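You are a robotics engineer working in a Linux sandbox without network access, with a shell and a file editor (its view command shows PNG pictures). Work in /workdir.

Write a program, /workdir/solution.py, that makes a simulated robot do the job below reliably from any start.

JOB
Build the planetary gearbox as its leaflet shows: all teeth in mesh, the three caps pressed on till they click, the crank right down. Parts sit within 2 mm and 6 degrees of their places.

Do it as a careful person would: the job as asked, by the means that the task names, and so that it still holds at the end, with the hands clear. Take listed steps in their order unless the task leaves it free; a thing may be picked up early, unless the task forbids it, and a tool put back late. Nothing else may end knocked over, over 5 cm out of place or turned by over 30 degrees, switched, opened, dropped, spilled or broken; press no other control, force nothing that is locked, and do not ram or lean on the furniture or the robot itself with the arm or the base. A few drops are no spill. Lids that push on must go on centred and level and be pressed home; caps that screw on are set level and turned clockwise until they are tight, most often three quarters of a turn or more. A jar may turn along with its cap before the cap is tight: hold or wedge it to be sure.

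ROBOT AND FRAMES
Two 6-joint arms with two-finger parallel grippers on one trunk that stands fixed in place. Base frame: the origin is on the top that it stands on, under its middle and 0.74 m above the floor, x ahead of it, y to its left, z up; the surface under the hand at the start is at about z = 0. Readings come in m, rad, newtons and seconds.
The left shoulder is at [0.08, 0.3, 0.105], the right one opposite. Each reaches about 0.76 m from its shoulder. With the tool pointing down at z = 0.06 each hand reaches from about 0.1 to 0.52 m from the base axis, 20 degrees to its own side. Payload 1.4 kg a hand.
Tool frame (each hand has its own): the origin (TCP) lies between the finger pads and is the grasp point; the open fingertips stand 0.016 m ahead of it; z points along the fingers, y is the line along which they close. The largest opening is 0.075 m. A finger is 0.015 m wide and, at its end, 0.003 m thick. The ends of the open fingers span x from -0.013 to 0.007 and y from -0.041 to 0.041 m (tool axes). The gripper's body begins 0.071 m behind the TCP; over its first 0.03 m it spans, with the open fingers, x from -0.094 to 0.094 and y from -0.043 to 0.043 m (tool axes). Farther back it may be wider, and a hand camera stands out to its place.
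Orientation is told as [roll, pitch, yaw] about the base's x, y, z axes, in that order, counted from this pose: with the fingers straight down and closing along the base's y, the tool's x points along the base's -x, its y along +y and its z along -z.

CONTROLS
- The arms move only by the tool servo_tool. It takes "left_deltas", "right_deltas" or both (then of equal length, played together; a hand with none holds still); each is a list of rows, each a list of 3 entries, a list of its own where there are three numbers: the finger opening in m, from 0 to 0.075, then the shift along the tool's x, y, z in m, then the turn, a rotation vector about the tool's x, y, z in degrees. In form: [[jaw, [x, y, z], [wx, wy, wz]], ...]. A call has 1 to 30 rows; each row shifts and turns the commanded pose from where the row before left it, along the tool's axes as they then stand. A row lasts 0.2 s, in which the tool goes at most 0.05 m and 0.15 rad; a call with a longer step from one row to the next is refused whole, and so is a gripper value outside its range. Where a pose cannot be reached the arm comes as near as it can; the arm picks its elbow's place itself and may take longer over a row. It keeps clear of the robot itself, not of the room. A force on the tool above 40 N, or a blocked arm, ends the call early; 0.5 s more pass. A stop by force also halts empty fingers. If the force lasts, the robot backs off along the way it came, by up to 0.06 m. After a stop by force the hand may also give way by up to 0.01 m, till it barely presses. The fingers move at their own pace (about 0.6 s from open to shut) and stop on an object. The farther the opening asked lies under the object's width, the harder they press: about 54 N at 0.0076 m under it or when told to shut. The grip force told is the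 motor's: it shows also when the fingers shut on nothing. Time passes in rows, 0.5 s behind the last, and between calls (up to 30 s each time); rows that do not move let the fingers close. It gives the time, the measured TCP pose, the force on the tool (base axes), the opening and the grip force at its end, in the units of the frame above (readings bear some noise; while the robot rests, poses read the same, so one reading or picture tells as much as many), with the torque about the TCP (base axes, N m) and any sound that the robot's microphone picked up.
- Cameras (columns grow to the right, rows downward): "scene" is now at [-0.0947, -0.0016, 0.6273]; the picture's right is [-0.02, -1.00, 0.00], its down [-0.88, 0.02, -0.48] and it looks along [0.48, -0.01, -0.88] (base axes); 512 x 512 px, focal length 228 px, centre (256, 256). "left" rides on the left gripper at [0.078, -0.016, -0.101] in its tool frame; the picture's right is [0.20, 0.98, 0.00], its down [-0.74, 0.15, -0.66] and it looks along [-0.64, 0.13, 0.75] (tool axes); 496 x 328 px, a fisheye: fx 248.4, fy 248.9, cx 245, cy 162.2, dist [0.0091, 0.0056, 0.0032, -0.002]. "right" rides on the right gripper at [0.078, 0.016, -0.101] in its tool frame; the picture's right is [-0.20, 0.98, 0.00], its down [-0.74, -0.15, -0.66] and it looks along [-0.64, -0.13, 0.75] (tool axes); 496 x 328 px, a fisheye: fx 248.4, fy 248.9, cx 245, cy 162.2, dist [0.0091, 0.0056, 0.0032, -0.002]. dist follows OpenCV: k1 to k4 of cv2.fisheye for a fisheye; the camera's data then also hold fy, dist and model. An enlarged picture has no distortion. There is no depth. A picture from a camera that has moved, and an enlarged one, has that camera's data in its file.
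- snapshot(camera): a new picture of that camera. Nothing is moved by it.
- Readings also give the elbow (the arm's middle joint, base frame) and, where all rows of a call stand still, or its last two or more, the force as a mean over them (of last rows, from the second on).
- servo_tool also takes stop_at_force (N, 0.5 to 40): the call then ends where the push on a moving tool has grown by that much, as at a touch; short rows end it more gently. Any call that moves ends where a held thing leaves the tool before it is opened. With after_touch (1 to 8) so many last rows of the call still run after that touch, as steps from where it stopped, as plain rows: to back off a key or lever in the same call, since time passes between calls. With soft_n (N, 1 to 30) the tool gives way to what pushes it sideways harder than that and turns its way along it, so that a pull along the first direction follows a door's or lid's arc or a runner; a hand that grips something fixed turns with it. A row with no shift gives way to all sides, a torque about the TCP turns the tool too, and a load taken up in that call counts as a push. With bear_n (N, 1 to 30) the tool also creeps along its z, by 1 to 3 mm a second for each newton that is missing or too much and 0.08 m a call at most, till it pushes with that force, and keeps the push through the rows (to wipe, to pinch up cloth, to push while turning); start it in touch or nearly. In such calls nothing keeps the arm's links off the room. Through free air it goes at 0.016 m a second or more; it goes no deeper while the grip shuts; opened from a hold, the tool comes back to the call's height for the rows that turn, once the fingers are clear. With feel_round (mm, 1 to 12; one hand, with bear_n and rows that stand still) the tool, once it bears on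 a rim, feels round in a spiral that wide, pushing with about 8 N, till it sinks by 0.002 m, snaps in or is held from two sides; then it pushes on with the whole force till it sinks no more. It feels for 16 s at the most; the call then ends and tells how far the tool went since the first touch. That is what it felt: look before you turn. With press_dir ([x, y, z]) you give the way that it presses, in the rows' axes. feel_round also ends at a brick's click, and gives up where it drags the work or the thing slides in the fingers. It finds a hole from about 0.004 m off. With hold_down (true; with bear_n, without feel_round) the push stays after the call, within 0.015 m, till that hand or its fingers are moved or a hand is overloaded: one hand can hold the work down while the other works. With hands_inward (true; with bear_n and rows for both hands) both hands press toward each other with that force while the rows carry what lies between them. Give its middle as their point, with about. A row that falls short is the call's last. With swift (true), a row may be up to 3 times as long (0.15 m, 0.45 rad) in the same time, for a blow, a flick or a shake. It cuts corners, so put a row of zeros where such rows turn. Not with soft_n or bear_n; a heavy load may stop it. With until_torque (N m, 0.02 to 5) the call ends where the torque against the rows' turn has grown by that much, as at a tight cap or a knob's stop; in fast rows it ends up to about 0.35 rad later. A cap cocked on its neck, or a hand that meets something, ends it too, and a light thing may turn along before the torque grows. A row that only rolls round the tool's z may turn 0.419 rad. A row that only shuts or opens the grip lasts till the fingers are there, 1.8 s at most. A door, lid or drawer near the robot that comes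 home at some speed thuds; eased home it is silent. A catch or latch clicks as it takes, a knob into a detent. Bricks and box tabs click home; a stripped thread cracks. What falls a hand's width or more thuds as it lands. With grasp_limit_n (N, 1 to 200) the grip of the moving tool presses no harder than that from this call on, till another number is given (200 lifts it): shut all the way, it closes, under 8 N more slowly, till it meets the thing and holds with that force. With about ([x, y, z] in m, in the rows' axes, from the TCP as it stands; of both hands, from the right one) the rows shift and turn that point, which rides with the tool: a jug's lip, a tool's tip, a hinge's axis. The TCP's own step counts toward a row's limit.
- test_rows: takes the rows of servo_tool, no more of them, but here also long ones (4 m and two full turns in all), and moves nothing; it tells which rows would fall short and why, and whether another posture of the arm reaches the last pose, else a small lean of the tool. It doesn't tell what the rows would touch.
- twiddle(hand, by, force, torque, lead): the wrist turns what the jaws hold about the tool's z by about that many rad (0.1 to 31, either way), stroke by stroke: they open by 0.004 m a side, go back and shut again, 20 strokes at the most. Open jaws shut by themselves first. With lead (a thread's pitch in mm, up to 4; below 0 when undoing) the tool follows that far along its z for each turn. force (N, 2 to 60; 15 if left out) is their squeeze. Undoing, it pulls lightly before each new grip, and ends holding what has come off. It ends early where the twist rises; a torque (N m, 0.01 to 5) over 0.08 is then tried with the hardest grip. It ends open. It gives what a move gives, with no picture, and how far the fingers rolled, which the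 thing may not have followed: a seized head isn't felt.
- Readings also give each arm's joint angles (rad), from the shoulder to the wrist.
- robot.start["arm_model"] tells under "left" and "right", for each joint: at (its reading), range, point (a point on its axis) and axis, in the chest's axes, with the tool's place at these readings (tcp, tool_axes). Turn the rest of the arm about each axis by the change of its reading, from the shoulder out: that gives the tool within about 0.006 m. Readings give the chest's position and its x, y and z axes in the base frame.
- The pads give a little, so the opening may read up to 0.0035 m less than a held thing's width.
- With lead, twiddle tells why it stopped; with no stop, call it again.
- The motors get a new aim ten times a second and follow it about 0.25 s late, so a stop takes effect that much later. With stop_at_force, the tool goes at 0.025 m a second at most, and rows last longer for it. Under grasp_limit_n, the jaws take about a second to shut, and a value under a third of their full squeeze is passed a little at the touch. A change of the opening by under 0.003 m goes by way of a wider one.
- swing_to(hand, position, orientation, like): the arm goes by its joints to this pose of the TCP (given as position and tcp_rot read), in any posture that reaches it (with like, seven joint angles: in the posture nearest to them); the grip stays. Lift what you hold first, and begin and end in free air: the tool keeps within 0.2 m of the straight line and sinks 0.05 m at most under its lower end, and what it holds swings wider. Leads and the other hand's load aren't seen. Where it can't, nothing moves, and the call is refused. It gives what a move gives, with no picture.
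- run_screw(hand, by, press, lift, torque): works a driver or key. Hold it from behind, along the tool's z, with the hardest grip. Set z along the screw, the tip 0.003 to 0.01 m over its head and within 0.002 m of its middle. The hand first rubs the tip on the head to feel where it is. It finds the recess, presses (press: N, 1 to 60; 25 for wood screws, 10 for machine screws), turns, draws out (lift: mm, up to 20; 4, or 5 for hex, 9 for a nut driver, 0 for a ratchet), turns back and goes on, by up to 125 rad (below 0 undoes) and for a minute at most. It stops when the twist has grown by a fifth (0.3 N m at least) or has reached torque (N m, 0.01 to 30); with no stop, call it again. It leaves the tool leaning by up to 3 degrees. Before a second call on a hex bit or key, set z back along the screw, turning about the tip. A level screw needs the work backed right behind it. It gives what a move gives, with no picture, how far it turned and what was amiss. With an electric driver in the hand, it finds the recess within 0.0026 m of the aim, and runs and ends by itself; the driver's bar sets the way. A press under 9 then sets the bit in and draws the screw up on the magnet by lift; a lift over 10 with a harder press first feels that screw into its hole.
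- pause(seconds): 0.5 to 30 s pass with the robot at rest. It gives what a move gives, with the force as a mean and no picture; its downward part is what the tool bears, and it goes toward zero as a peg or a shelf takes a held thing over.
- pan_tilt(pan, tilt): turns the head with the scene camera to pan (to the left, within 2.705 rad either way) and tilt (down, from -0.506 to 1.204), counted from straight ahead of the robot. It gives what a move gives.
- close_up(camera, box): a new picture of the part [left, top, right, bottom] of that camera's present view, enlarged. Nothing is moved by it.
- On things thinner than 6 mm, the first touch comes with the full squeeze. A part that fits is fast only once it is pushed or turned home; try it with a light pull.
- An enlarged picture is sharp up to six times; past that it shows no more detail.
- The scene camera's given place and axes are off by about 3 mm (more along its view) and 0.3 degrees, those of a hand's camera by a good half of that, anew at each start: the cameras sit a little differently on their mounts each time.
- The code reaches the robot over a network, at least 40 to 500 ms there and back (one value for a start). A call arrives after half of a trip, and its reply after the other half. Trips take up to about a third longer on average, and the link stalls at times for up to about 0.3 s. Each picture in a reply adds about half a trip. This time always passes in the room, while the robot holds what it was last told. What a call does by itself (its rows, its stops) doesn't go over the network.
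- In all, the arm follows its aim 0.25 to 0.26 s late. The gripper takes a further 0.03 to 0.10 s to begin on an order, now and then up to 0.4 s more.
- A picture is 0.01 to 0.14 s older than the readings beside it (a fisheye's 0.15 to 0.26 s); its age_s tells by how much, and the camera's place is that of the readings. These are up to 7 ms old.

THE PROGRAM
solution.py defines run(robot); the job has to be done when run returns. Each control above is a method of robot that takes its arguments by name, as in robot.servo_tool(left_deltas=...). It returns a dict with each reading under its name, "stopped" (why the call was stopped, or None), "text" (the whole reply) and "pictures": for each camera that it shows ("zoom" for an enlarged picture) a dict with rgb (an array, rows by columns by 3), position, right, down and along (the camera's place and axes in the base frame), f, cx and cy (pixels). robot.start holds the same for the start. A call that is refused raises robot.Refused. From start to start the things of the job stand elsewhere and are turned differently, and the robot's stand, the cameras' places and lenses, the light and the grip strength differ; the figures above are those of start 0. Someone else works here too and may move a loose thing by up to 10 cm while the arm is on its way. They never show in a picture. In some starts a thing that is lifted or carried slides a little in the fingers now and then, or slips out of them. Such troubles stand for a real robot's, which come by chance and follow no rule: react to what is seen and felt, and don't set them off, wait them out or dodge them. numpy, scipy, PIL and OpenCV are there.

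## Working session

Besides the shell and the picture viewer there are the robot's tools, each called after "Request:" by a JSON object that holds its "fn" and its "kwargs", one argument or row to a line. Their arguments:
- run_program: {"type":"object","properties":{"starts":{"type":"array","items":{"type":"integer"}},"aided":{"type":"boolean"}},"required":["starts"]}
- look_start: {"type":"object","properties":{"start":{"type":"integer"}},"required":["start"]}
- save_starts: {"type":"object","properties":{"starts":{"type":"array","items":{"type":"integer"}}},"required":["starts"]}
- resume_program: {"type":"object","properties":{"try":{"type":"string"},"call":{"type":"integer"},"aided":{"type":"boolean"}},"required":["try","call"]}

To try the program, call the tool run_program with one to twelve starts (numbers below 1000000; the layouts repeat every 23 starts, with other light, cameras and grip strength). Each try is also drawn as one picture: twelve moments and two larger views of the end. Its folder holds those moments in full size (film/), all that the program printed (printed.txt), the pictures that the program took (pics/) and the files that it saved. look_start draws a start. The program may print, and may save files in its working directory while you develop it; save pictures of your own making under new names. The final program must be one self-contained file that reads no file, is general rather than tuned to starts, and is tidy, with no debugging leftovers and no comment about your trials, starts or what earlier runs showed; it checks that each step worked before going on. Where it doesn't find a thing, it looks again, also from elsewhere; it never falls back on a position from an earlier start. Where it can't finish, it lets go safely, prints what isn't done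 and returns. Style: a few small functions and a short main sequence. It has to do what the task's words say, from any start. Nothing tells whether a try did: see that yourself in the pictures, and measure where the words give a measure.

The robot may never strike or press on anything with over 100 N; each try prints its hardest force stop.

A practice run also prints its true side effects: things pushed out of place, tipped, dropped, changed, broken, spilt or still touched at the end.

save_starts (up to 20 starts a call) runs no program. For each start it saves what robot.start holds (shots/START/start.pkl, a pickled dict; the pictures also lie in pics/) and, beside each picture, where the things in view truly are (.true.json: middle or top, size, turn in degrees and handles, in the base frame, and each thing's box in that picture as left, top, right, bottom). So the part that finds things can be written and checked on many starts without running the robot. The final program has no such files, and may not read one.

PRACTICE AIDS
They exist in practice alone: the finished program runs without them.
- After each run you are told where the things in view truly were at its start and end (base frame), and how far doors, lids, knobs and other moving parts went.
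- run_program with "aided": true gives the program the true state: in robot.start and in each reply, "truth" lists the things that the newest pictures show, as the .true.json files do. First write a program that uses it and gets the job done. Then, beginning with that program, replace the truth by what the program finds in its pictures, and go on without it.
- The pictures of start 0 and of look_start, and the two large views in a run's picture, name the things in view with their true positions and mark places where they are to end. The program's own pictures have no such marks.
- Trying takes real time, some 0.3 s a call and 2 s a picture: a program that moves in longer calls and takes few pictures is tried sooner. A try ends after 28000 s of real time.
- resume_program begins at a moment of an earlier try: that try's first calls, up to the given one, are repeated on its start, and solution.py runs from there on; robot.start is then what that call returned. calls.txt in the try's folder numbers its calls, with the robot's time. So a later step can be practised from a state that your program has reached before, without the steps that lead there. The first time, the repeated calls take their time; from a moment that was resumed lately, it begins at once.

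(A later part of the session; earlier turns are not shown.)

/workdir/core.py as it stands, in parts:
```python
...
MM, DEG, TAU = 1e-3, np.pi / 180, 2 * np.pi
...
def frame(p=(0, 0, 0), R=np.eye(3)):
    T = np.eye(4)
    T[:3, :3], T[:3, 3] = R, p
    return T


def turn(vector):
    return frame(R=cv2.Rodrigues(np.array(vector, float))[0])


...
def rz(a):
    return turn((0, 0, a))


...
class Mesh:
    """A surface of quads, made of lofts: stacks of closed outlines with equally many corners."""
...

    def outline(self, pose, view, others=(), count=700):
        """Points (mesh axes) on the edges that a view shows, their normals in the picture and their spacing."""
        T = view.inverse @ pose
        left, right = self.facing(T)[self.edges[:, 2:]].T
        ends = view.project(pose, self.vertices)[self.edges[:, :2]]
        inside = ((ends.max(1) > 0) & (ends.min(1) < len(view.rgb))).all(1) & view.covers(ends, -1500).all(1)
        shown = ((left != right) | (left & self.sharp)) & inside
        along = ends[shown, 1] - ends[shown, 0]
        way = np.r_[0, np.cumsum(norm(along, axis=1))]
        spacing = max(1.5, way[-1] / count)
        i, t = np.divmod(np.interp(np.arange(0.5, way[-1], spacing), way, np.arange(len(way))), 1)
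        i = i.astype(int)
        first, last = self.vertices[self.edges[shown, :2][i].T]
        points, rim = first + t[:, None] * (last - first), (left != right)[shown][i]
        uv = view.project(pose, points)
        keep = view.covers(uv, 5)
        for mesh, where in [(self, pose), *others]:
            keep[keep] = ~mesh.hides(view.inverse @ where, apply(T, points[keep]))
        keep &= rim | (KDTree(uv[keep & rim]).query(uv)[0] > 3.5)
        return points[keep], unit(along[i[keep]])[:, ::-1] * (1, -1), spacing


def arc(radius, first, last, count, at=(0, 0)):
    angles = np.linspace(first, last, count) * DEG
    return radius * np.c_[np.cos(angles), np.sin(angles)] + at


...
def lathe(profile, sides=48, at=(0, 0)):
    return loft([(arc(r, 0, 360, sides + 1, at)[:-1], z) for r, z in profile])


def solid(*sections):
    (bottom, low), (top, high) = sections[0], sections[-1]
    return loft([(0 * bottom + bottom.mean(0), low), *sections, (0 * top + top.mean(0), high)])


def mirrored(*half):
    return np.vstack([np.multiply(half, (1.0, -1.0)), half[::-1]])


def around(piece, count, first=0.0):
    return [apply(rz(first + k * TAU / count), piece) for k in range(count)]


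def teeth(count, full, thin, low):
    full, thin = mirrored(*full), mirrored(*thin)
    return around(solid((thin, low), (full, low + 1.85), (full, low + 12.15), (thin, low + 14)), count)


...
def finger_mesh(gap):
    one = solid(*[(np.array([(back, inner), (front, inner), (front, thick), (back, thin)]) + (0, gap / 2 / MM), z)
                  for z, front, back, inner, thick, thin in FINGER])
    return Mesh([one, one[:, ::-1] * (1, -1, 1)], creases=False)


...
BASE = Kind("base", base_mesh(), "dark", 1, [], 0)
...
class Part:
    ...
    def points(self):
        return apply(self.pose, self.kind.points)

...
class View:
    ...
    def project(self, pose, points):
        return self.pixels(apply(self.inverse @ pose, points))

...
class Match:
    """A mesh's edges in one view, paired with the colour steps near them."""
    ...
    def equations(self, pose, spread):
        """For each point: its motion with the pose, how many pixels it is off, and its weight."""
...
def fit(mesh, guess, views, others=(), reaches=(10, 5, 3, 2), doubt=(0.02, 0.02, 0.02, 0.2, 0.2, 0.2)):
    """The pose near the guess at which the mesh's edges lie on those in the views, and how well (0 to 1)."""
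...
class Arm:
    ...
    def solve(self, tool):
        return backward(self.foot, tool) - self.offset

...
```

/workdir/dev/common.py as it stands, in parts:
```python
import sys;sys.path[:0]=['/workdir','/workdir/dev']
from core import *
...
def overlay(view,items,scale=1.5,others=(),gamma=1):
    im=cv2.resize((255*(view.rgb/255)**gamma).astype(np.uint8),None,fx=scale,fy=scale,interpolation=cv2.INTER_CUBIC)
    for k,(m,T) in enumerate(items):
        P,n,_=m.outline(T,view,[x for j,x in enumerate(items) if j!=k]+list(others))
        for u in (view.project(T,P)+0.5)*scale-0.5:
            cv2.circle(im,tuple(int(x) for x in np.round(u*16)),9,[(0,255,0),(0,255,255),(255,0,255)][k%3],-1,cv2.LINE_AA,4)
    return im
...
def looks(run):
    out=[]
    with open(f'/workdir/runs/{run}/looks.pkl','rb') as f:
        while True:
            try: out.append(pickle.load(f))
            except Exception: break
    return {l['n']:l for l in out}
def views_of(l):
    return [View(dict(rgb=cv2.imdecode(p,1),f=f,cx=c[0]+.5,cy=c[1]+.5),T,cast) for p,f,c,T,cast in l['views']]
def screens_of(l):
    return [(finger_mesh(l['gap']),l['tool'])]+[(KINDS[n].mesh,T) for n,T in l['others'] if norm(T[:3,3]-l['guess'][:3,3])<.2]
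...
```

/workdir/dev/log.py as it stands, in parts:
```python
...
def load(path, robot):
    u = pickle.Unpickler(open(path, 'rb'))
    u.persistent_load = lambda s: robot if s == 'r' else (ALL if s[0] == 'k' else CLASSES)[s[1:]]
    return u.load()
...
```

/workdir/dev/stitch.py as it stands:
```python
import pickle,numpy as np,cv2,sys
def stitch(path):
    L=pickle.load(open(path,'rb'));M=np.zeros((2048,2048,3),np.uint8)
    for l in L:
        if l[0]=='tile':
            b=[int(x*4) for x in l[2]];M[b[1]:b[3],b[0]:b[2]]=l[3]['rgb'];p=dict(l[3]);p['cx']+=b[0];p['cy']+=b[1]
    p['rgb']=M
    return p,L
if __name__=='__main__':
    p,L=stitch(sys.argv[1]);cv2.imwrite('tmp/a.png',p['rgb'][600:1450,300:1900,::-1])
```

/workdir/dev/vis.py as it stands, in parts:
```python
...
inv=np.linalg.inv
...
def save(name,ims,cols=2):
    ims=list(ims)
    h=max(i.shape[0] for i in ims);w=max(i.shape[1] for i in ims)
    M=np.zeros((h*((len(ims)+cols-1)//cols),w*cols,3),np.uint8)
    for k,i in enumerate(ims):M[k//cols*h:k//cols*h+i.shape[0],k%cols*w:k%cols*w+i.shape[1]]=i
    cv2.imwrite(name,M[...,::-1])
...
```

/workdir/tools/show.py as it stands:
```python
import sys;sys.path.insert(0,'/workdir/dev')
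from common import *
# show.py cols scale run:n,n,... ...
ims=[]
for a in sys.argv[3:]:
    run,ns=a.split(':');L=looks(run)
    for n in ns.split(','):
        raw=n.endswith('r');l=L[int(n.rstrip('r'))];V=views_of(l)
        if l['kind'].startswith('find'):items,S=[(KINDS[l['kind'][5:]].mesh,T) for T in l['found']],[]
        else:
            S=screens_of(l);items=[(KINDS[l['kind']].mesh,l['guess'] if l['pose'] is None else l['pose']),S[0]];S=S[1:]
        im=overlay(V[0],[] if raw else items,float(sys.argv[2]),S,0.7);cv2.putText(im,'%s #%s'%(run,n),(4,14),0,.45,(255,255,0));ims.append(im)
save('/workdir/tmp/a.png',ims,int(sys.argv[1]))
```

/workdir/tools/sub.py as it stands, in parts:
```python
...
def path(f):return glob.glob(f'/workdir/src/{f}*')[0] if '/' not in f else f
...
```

View /workdir/tmp/a.png

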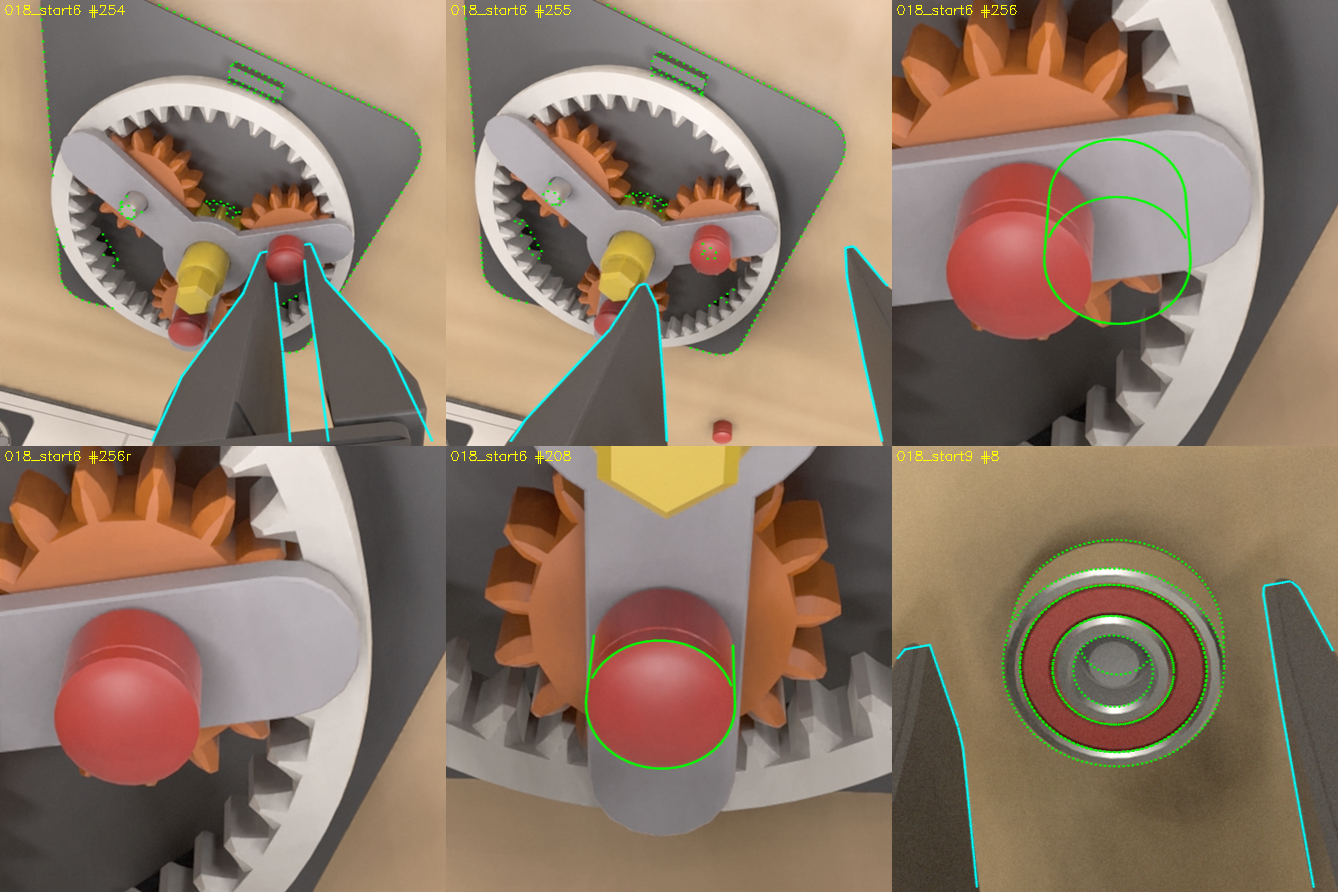

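```bash
cd /workdir && python3 tools/show.py 4 0.7 018_start6:177,178,181,210,211,214,215,223,227,197 018_start9:4,5
```

```text
(no output)
```

View /workdir/tmp/a.png

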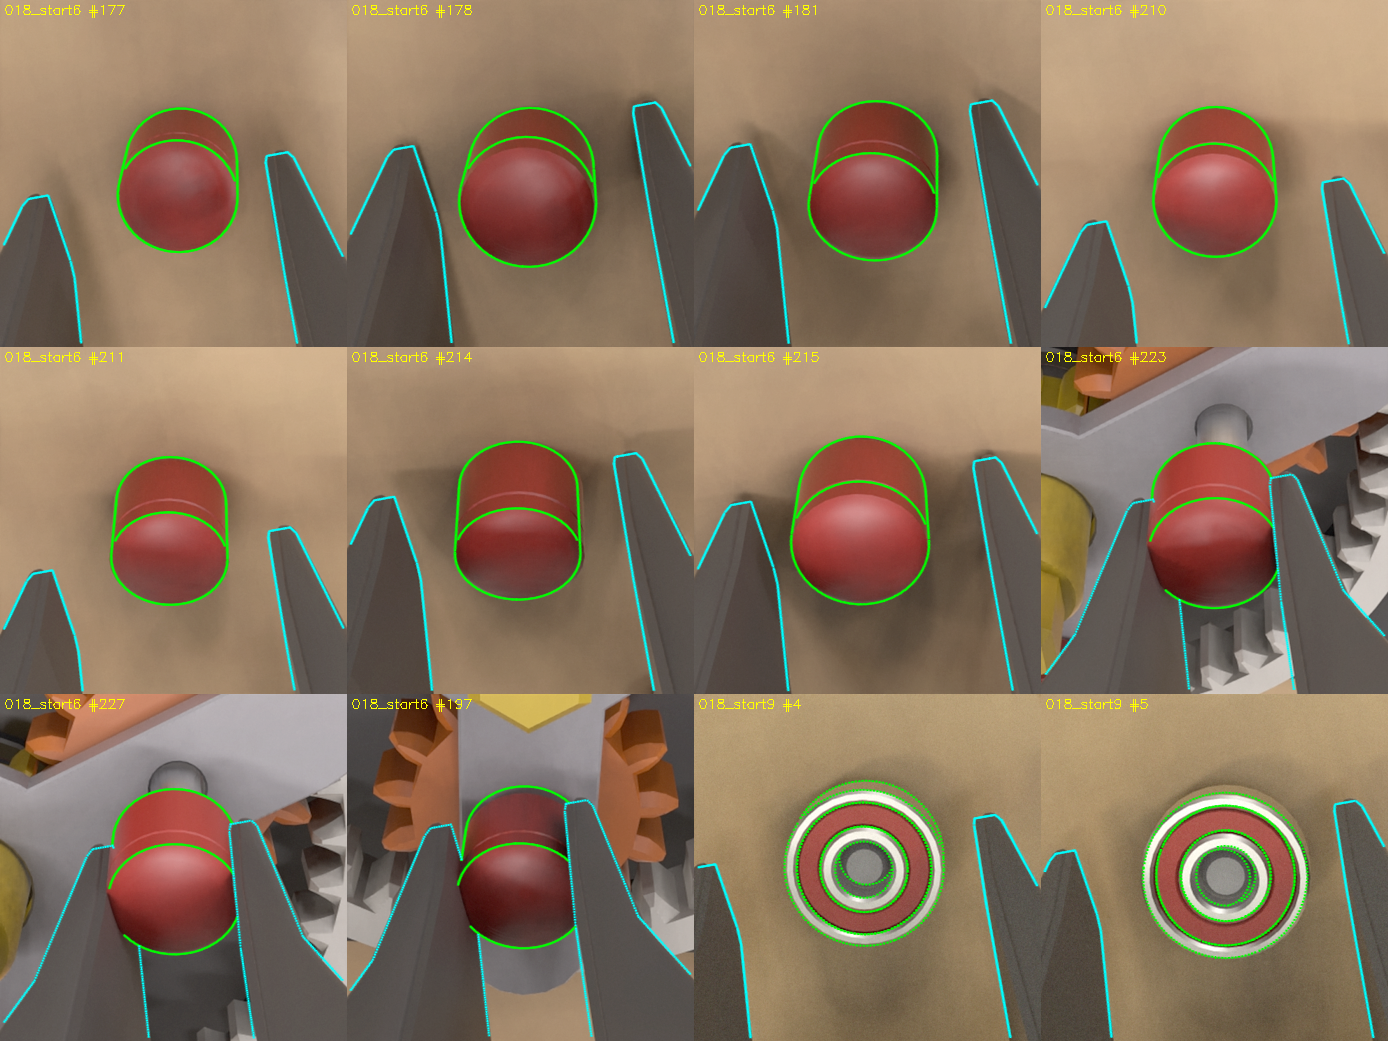

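```bash
cd /workdir && sed -n '/^def bundle/,/^def [a-z]*(/p' dev/vis.py | head -60; cat dev/bench_fit.py | head -50; python3 - <<'E'
import sys;sys.path.insert(0,'dev')
from common import *
L=looks('018_start6');ims=[]
for n in (181,214,215,208,227,256):
    l=L[n];v=views_of(l)[0];T=l['pose'] if l['pose'] is not None else None
    c=v.project(T,[[0,0,.0065]])[0] if T is not None else np.array([140,280])
    c=c.astype(int);im=v.rgb[max(0,c[1]-130):c[1]+130,max(0,c[0]-115):c[0]+115]
    ims.append(cv2.resize((255*(im/255)**.7).astype(np.uint8),(460,520),interpolation=cv2.INTER_CUBIC))
    print(n,v.f,len(v.rgb))
save('tmp/a.png',ims,3)
E
```

```text
def bundle(build,par,free,views,Ts,iters=6,reaches=(10,6,4,3,2,2,2,2,2,2),others=None):
    par=dict(par)
    for it in range(iters):
        m=build(**par)
        dV=[(build(**{**par,k:par[k]+0.01}).V-m.V)/0.01 for k in free]
        rows=[];rs=[];ws=[];nf=len(free)
        for i,v in enumerate(views):
            Ts[i],P,n,r,w,rim=refine(m,Ts[i],v,others[i] if others else (),reaches=(reaches[it],),full=True)
            e,t=m.last;J=jac(v,Ts[i],P,n)
            A=np.zeros((len(P),nf+6*len(views)));A[:,nf+6*i:nf+6*i+6]=J*[MM,MM,MM,.01,.01,.01]
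            for j,d in enumerate(dV):A[:,j]=((d[e[:,0]]*(1-t)+d[e[:,1]]*t)*J[:,:3]).sum(1)
            rows.append(A);rs.append(r);ws.append(w)
        A=np.vstack(rows);r=np.concatenate(rs);w=np.concatenate(ws)
        H=A.T*w@A+np.eye(A.shape[1])*0.5
        x=np.linalg.solve(H,A.T@(w*r))
        for j,k in enumerate(free):par[k]+=x[j]
        for i in range(len(views)):Ts[i]=Ts[i]@untwist(x[nf+6*i:nf+6*i+6]*[MM,MM,MM,.01,.01,.01])
    sd=np.sqrt(np.diag(inv(H)))*0.5
    print('rms %.2f inl %.2f'%(np.sqrt((w*r*r).sum()/w.sum()),np.mean(abs(r)<1)),' '.join(f'{k}={par[k]:.2f}({sd[j]:.2f})' for j,k in enumerate(free)))
    return par,Ts
import sys;sys.path.insert(0,'dev')
import core
from common import *
def cases(spec):
    out=[]
    for a in spec:
        run,ns=a.split(':');L=looks(run)
        for n in map(int,ns.split(',')):
            l=L[n];V=views_of(l)
            if l['kind'].startswith('find'):out.append((KINDS[l['kind'][5:]],V,[],l['found'][0]))
            else:out.append((KINDS[l['kind']],V,screens_of(l),l['guess'] if l['pose'] is None else l['pose']))
    return out
def trial(C,f,shift=2,ang=2,N=12):
    R=[];t0=time.time()
    for k,V,S,T in C:
        rng=np.random.default_rng(1);F=[]
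        for i in range(N):
            g=T@untwist(np.r_[rng.normal(size=3)*shift*MM,rng.normal(size=3)*ang*DEG])
            F.append(f(k.mesh,slide(k.mesh,g,V[0],S,8*MM),V,S))
        best=max(F,key=lambda x:x.score)
        ok=sum(norm(x.pose[:3,3]-best.pose[:3,3])<.4*MM and norm(x.pose[:3,2]-best.pose[:3,2])<1.5*DEG for x in F)
        R.append('%2d/%.2f'%(ok,best.score))
    return ' '.join(R)+' %.2fs'%((time.time()-t0)/N/len(C))
if __name__=='__main__':
    C=cases(['017_start9:1','017_start6:1,2,7,6,8','014_start1:1,81,100,99,134'])
    k,V,S,T=C[0];C[0]=(k,V,S,frame((.1653,-.2793,.018)))
    old=core.View.edges_near
    def mk(p):
        def en(self,uv,normals,reach):
            o,s=old(self,uv,normals,reach)
            return o,np.minimum(s,15)*(s/(s[:,:1]+1e-6))**p
        return en
    for p in(0,.5,1,2):
        core.View.edges_near=mk(p)
        for R in((10,5,3,2),(16,10,6,4,3,2)):
            print(p,len(R),trial(C,lambda *a:fit(*a,R)))
181 1569.6 496
214 1569.6 496
215 1567.0 496
208 1515.2 496
227 1564.5 496
256 1427.5 496
```

View /workdir/tmp/a.png

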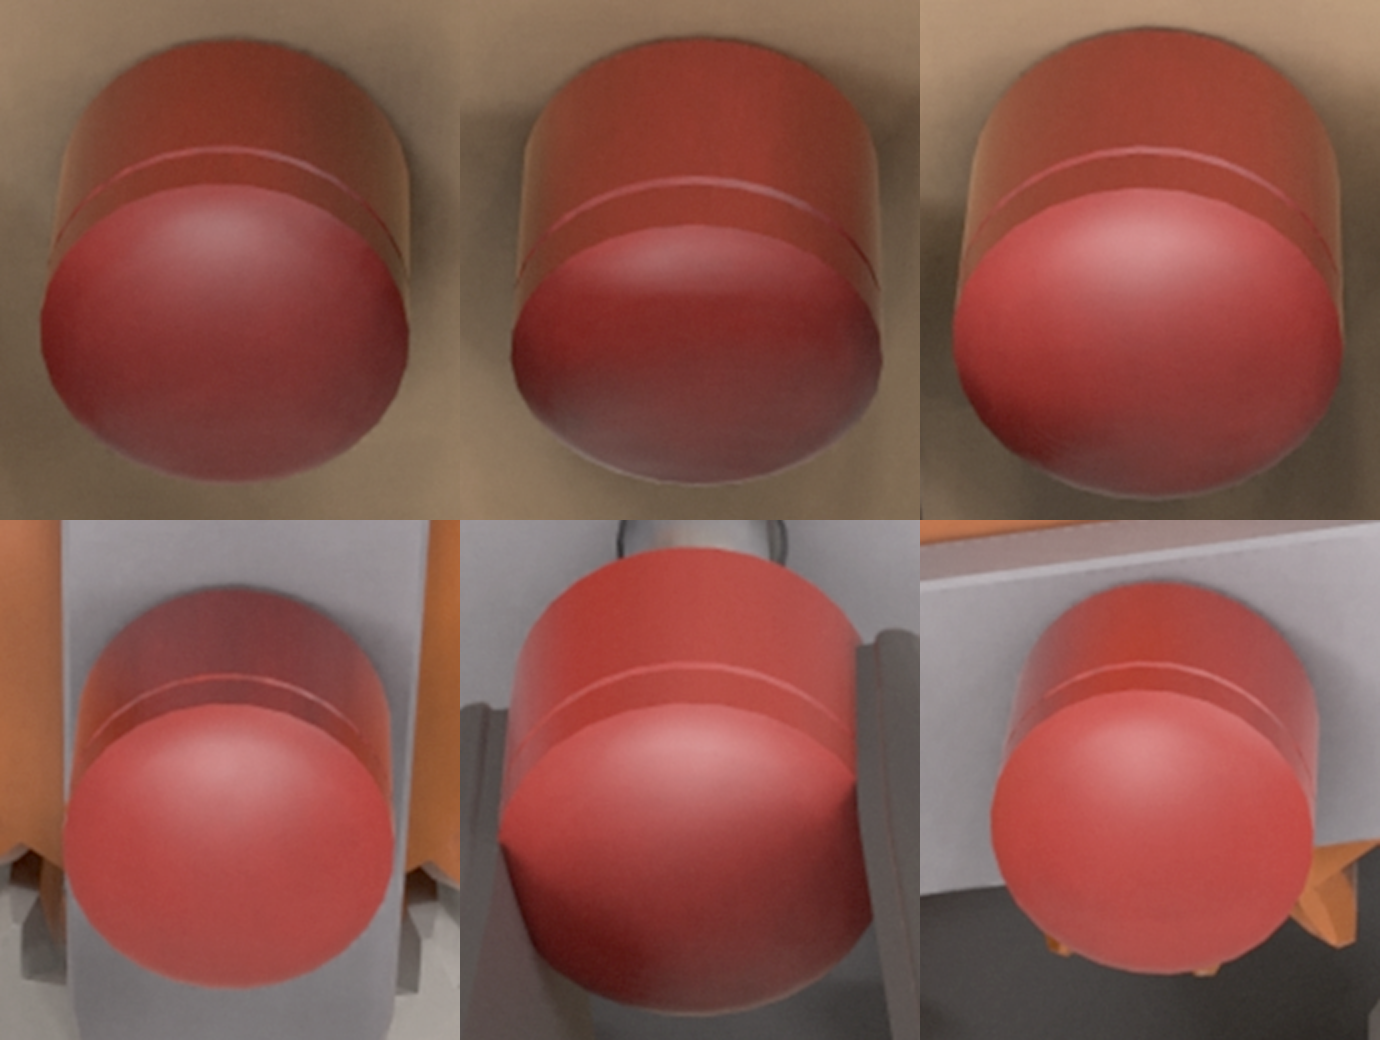

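```bash
cd /workdir && cat > dev/bundle.py <<'E'
import sys;sys.path.insert(0,'/workdir/dev')
from common import *
import inspect as _i, core, textwrap
src=textwrap.dedent(_i.getsource(core.Mesh.outline)).replace("def outline","def outline2").replace("return points[keep],","return (self.edges[shown,:2][i][keep],t[keep]),points[keep],")
exec(src,core.__dict__);outline2=core.outline2
def bundle(build,par,free,cases,iters=5,reach=(4,3,2,2,2,2,2,2),quiet=False):
    """cases: [view,screens,pose]"""
    par=dict(par)
    for it in range(iters):
        m=build(**par);dV=[(build(**{**par,k:par[k]+.01}).vertices-m.vertices)/.01 for k in free]
        H=np.eye(len(free))*.5;g=np.zeros(len(free));sc=[]
        for c in cases:
            v,S,T=c;f=fit(m,T,[v],S,(reach[it]+1,reach[it]));c[2]=T=f.pose;sc.append(f.score)
            (e,t),P,n,_=outline2(m,T,v,S)
            r=Match(v,T,P,n,reach[it]).equations(T,reach[it]);J,miss,w=r[:,:6]*[MM,MM,MM,.01,.01,.01],r[:,6],r[:,7]
            A=np.array([((d[e[:,0]]*(1-t[:,None])+d[e[:,1]]*t[:,None])*r[:,:3]).sum(1) for d in dV]).T.reshape(len(P),-1)
            K=inv(J.T*w@J+np.eye(6)*1e-2)@(J.T*w);A=A-J@(K@A);miss=miss-J@(K@miss)
            H+=A.T*w@A;g+=A.T@(w*miss)
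        x=solve(H,g)
        for j,k in enumerate(free):par[k]+=x[j]
    sd=np.sqrt(np.diag(inv(H)))*2
    print('score %.3f'%np.mean(sc),' '.join(f'{k}={par[k]:.2f}({sd[j]:.2f})' for j,k in enumerate(free)))
    return par
def gather(runs,kind,least=0,every=1):
    out=[]
    for run in runs:
        for l in looks(run).values():
            if l['kind']==kind and l['pose'] is not None and l['score']>least:out.append(l)
    return [[views_of(l)[0],screens_of(l),l['pose']] for l in out[::every]],out[::every]
E
cat > dev/b_cap.py <<'E'
from bundle import *
def build(r,r2,z1,h):return Mesh([lathe([(0,9.5),(3.85,9.5),(3.85,0),(r,0),(r,z1),(r2,z1),(r2,h),(0,h)])])
L=looks('018_start6');C=[]
for n in (177,181,211,214,216,208,227,229,183,185,187):
    l=L[n]
    if l['kind']=='cap':C.append([views_of(l)[0],screens_of(l)[:1],l['pose']])
for n in (176,209):C.append([views_of(L[n])[0],[],L[n]['found'][0]])
def build0(r,r2,h):return Mesh([lathe([(0,9.5),(3.85,9.5),(3.85,0),(r,0),(r,9),(r2,10),(r2,h),(0,h)])])
p=bundle(build0,dict(r=8,r2=7.9,h=13),['r2','h'],C)
def build1(r,r2,z1,h):return Mesh([lathe([(0,9.5),(3.85,9.5),(3.85,0),(r,0),(r,z1),(r2-1,z1)]),lathe([(r2,z1-1),(r2,h),(0,h)])])
for b in(build,):
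    p=bundle(b,dict(r=8,r2=7.85,z1=9.6,h=13),['r2','z1','h'],C)
save('tmp/a.png',[overlay(c[0],[(build(**p),c[2])],1.6,c[1],.7)[200:620,200:600] for c in C[:8]],4)
E
python3 dev/b_cap.py
```

```text
score 0.790 r2=7.99(0.01) h=11.64(0.04)
score 0.739 r2=7.99(0.01) z1=8.72(0.04) h=11.63(0.04)
```

View /workdir/tmp/a.png

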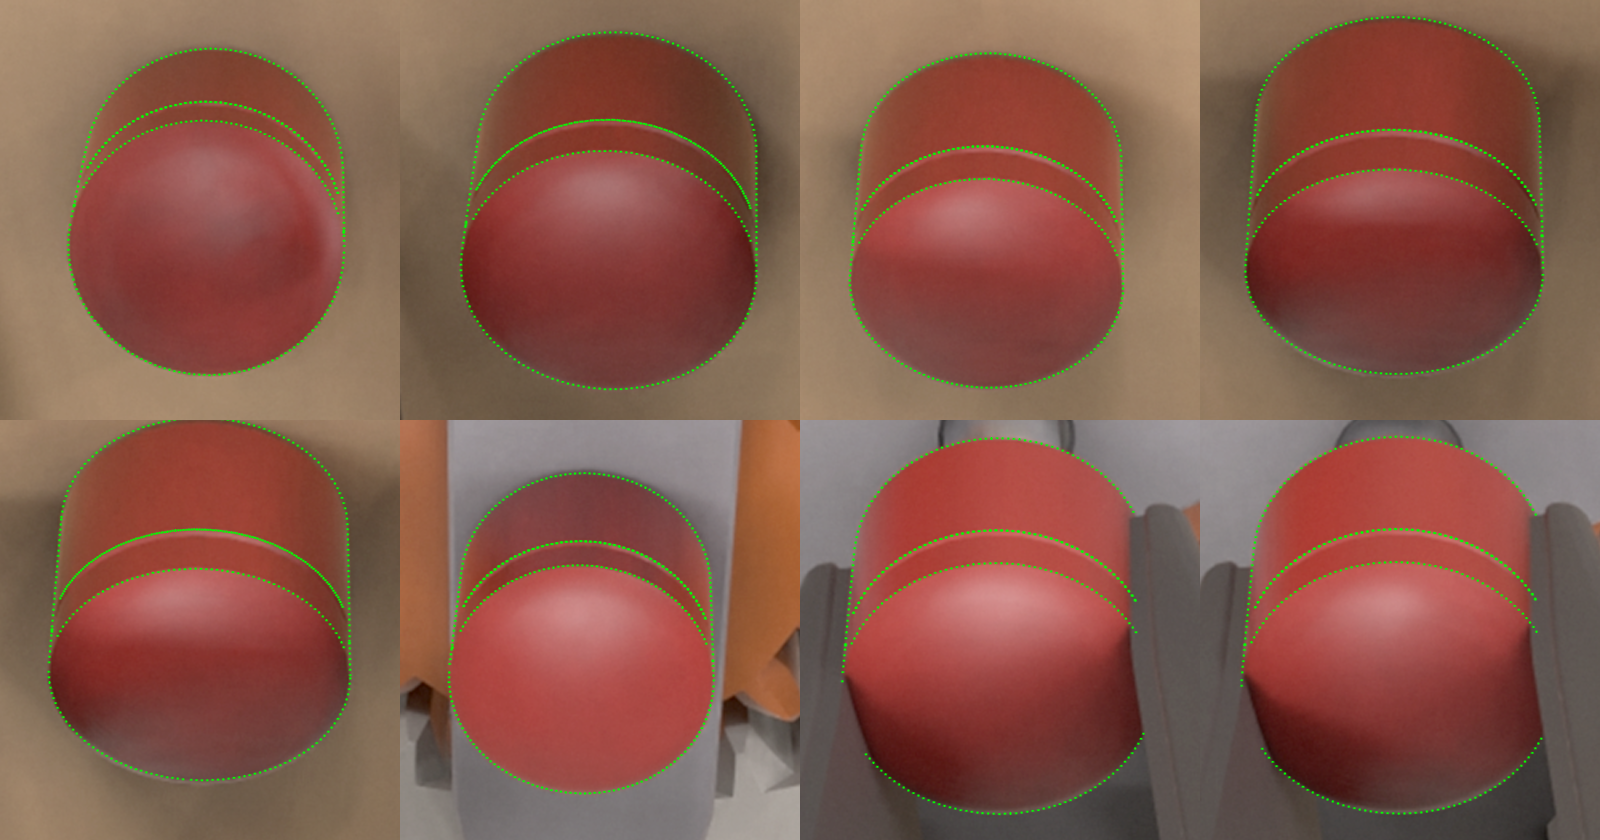

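```bash
cd /workdir && ls runs | tr '\n' ' '; cat > dev/b_all.py <<'E'
from bundle import *
R=['018_start6','014_start1']
def cap(h,d):return Mesh([lathe([(0,9.5),(3.85,9.5),(3.85,0),(8,0),(8,h),(7,h+d),(0,13)])])
C,_=gather(R,'cap',.44,2);print(len(C))
for c in C:c[2]=max((fit(cap(11.6,.6),c[2]@frame((0,0,.006))@R_@frame((0,0,-.006)),[c[0]],c[1]) for R_ in [frame()]+[turn((.12*np.cos(a),.12*np.sin(a),0)) for a in range(6)]),key=lambda f:f.score).pose
bundle(cap,dict(h=11.6,d=.55),['h'],C)
def planet(root,h,bore,a,b,c,d,e,f,g,i,j,ch):
    full,thin=mirrored((15.3,a),(b,c),(20.95,d)),mirrored((15.3,e),(f,g),(i,j))
    return Mesh([lathe([(7,0),(root,0),(root,h),(bore,h),(bore,0),(7,0)],30),*around(solid((thin,0),(full,ch),(full,h-ch),(thin,h)),15)])
C,_=gather(R,'planet gear',.6,4);print(len(C))
p=dict(root=15.63,h=14,bore=5.8,a=2,b=18.15,c=2.03,d=.58,e=.66,f=17.35,g=.63,i=19.65,j=.22,ch=1.85)
bundle(planet,p,['h'],C,1);bundle(planet,p,list(p),C)
def bearing(h,a,b,c):return Mesh([lathe([(5,0),(11,0),(11,h),(a,h),(a,h-.05),(b,h-.05),(b,h),(c,h),(c,0),(5,0)])])
C,_=gather(R+['017_start6'],'bearing',.6,1);print(len(C))
p=dict(h=7,a=9.3,b=6.04,c=3.97);bundle(bearing,p,['h'],C,1);bundle(bearing,p,list(p),C)
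E
time python3 dev/b_all.py; grep -h sits runs/01[4-7]*/dev.txt | cut -c1-60
```

```text
001_start0 003_start0 004_start5 005_start2 005_start5 006_start8 007_start7 008_start23 008_start24 008_start26 008_start27 008_start29 008_start31 008_start32 008_start33 009_start2 009_start7 009_start8 010_start2 010_start8 011_start2 012_start1 012_start6 013_start1 013_start6 014_start1 014_start2 014_start6 014_start9 015_start9 016_start6 016_start9 017_start6 017_start9 018_start6 018_start9 23
score 0.752 h=11.56(0.03)
13
score 0.735 h=14.04(0.05)
score 0.665 root=15.62(0.02) h=14.04(0.06) bore=5.82(0.02) a=1.94(0.03) b=18.03(0.06) c=2.03(0.02) d=0.59(0.01) e=0.72(0.21) f=17.81(0.29) g=0.56(0.07) i=19.64(0.04) j=0.18(0.02) ch=1.79(0.04)
80
score 0.761 h=6.83(0.02)
score 0.721 h=6.68(0.02) a=9.39(0.00) b=6.04(0.00) c=4.01(0.00)
   sits #134 [-0.6 -0.1 0.1 | 0.1 -0.0 2.2] F 0.1 0.4 -1.4 g
   sits #17 [-0.2 0.0 -0.0 | -0.1 0.0 -1.8] F 2.0 0.2 -1.0 g
real	0m13.489s
user	0m26.070s
sys	0m0.268s
```

```bash
cd /workdir && cat > dev/b_scale.py <<'E'
from bundle import *
for run in sys.argv[1:]:
    L=looks(run);D={}
    ls=[l for l in L.values() if l['kind']=='base' and l['pose'] is not None and l['score']>.7]
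    for l in ls[::2]:
        v=views_of(l)[0];ch=l['pose']@inv(l['guess']);O=[(n,ch@T if k else T) for k,(n,T) in enumerate(l['others'])]
        for k,(n,T) in list(enumerate(O))[1:]:
            S=[(finger_mesh(l['gap']),l['tool']),(BASE.mesh,l['pose'])]+[(KINDS[m].mesh,U) for j,(m,U) in enumerate(O) if j!=k]
            f=fit(KINDS[n].mesh,T,[v],S,(5,3,2,2))
            if f.score>.6 and f.length>150:
                p=(inv(l['pose'])@f.pose);c=(inv(l['pose'])@v.pose)[:3,3]
                D.setdefault((k,n),[]).append((p[:3,3]*1e3,c*1e3,l['step'],f.score))
    for key,d in D.items():
        P,C=np.array([x[0] for x in d]),np.array([x[1] for x in d])
        A=np.vstack([np.c_[np.eye(3),p-c] for p,c in zip(P,C)]);x,*_=np.linalg.lstsq(A,P.ravel(),rcond=None)
        r=(A@x-P.ravel());sd=r.std()*np.sqrt(np.diag(inv(A.T@A)))
        print(key,len(d),'mean z %.2f sd %.2f'%(P[:,2].mean(),P[:,2].std()),'p0',x[:3],'scale %.2f%% (%.2f)'%(x[3]*100,sd[3]*100),'score %.2f'%np.mean([x[3] for x in d]))
E
python3 dev/b_scale.py 018_start6; python3 - <<'E'
import json,glob
f=sorted(glob.glob('/workdir/shots/6/pics/000_scene.true.json'))[0]
for t in json.load(open(f))['things']:print({k:v for k,v in t.items() if k in('name','centre','size','foot_top_z')})
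E
```

```text
(1, 'bearing') 19 mean z 8.35 sd 1.92 p0 [-0.38 -0.1   7.66] scale -0.41% (0.79) score 0.75
(2, 'ring gear') 35 mean z 15.54 sd 0.25 p0 [-0.12 -0.32 16.  ] scale 0.29% (0.11) score 0.71
(3, 'planet gear') 30 mean z 17.30 sd 0.31 p0 [ 0.06 33.88 16.37] scale -0.60% (0.11) score 0.78
(4, 'planet gear') 26 mean z 17.13 sd 0.19 p0 [-29.3  -16.99  16.39] scale -0.47% (0.09) score 0.80
(5, 'planet gear') 21 mean z 17.32 sd 0.34 p0 [ 29.18 -17.24  16.75] scale -0.37% (0.13) score 0.81
(6, 'sun gear') 17 mean z 9.49 sd 0.57 p0 [-0.13 -0.55  8.92] scale -0.36% (0.19) score 0.75
(7, 'carrier') 12 mean z 31.58 sd 0.21 p0 [-0.3  -0.26 31.1 ] scale -0.36% (0.18) score 0.83
{'name': 'gearbox base', 'centre': [0.303, -0.224, 0.023], 'size': [0.144, 0.144, 0.045], 'foot_top_z': [0.0, 0.045]}
{'name': 'red-sealed bearing', 'centre': [0.231, -0.427, 0.022], 'size': [0.022, 0.022, 0.007], 'foot_top_z': [0.018, 0.025]}
{'name': 'ring gear', 'centre': [0.384, -0.032, 0.007], 'size': [0.124, 0.124, 0.014], 'foot_top_z': [0.0, 0.014]}
{'name': 'planet gear', 'centre': [0.169, -0.211, 0.007], 'size': [0.042, 0.042, 0.014], 'foot_top_z': [0.0, 0.014]}
{'name': 'planet gear', 'centre': [0.213, -0.056, 0.007], 'size': [0.042, 0.042, 0.014], 'foot_top_z': [0.0, 0.014]}
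{'name': 'planet gear', 'centre': [0.101, -0.091, 0.007], 'size': [0.042, 0.042, 0.014], 'foot_top_z': [0.0, 0.014]}
{'name': 'sun gear', 'centre': [0.155, -0.485, 0.027], 'size': [0.034, 0.034, 0.054], 'foot_top_z': [0.0, 0.054]}
{'name': 'three-armed carrier', 'centre': [0.366, -0.447, 0.022], 'size': [0.108, 0.096, 0.005], 'foot_top_z': [0.019, 0.024]}
{'name': 'crank', 'centre': [0.471, -0.374, 0.017], 'size': [0.07, 0.026, 0.033], 'foot_top_z': [0.0, 0.033]}
{'name': 'post cap', 'centre': [0.456, -0.125, 0.007], 'size': [0.016, 0.016, 0.013], 'foot_top_z': [0.0, 0.013]}
{'name': 'post cap', 'centre': [0.423, -0.208, 0.007], 'size': [0.016, 0.016, 0.013], 'foot_top_z': [0.0, 0.013]}
{'name': 'post cap', 'centre': [0.415, -0.157, 0.007], 'size': [0.016, 0.016, 0.013], 'foot_top_z': [0.0, 0.013]}
{'name': 'slatted cowl', 'centre': [0.36, 0.285, 0.01], 'size': [0.085, 0.074, 0.019], 'foot_top_z': [0.0, 0.019]}
{'name': 'cooling fan', 'centre': [0.345, 0.385, 0.005], 'size': [0.04, 0.04, 0.01], 'foot_top_z': [0.0, 0.01]}
{'name': 'printhead leaflet', 'centre': [0.559, 0.31, 0.133], 'size': [0.42, 0.193, 0.265], 'foot_top_z': [0.0, 0.265]}
{'name': 'thumb nut', 'centre': [0.33, 0.185, 0.015], 'size': [0.022, 0.022, 0.029], 'foot_top_z': [0.0, 0.029]}
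```

```bash
cd /workdir && cat > dev/b_all2.py <<'E'
from bundle import *
R=['018_start6','014_start1']
def go(build,p,C,scale=1):
    bundle(build,p,list(p)[:1],C,1,(2,));return bundle(build,p,list(p),C,5,(3,2,2,2,2))
def ring(h,root,a,b,c,d,e,f):
    full,thin=mirrored((a,b),(55.8,c)),mirrored((d,e),(55.8,f))
    return Mesh([lathe([(57,0),(62,0),(62,h),(root,h),(root,0),(57,0)],84),*around(solid((thin,0),(full,1.85),(full,h-1.85),(thin,h)),42)])
C,_=gather(R,'ring gear',.5,2);print(len(C))
go(ring,dict(h=14,root=55.84,a=51.15,b=.93,c=3.39,d=52.3,e=.34,f=1.3),C)
def sun(z0,z1,root,sh,z2,r3,z3,hx,z4,hy,z5):
    return Mesh([lathe([(0, 0), (2.7, 0), (3.7, 1), (3.7, z0), (root, z0), (root, z1), (sh, z1), (sh, z2),(r3, z3), (0, z3)], 36),
                 lathe([(7.1, z3), (hx, z3), (hx, z4), (hy, z5), (0, z5)], 6),
                 *teeth(12, [(11.6, 1.76), (14.46, 2.01), (17.24, 0.54)], [(11.6, 0.6), (14, 0.58), (15.97, 0.19)], 6.8)])
C,_=gather(R,'sun gear',.5,1);print(len(C))
go(sun,dict(z0=6.8,z1=20.8,root=11.88,sh=9,z2=40.7,r3=8,z3=42.1,hx=6.94,z4=52,hy=5.44,z5=54),C)
def carrier(w,hub,h,bore,hole,at):
    third = np.vstack([arc(w, 0, 180, 13, (0, 51.9)), arc(hub, 90+np.arcsin(w/hub)/DEG, 210-np.arcsin(w/hub)/DEG, 9)])
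    shape = np.vstack([third @ rz(-k * TAU / 3)[:2, :2] for k in range(3)])
    return Mesh([solid((shape, 0), (shape, h)), lathe([(10, h), (bore, h), (bore, 0)]),
                 *around(lathe([(4.5, h), (hole, h), (hole, 0)], 24, (at, 0)), 3, TAU / 4)])
C,_=gather(R,'carrier',.5,1);print(len(C))
go(carrier,dict(w=9,hub=18,h=4.5,bore=9.45,hole=3.8,at=33.75),C)
E
time python3 dev/b_all2.py; python3 tools/show.py 4 0.8 018_start6:134,139,143,149,153,159,167,175
```

```text
5
score 0.708 h=14.16(0.13)
score 0.689 h=14.23(0.13) root=55.81(0.05) a=51.10(0.06) b=0.94(0.06) c=3.38(0.07) d=52.30(0.12) e=-0.65(0.15) f=1.35(0.32)
10
score 0.666 z0=7.04(0.14)
score 0.669 z0=6.96(0.15) z1=20.83(0.07) root=11.83(0.03) sh=9.02(0.02) z2=40.55(0.17) r3=8.00(0.03) z3=42.10(0.12) hx=6.95(0.02) z4=51.92(0.15) hy=5.42(0.03) z5=54.00(0.13)
15
score 0.874 w=8.99(0.01)
score 0.879 w=8.99(0.01) hub=17.99(0.02) h=4.49(0.07) bore=9.50(0.02) hole=3.77(0.02) at=33.81(0.03)
real	0m3.773s
user	0m7.293s
sys	0m0.112s
```

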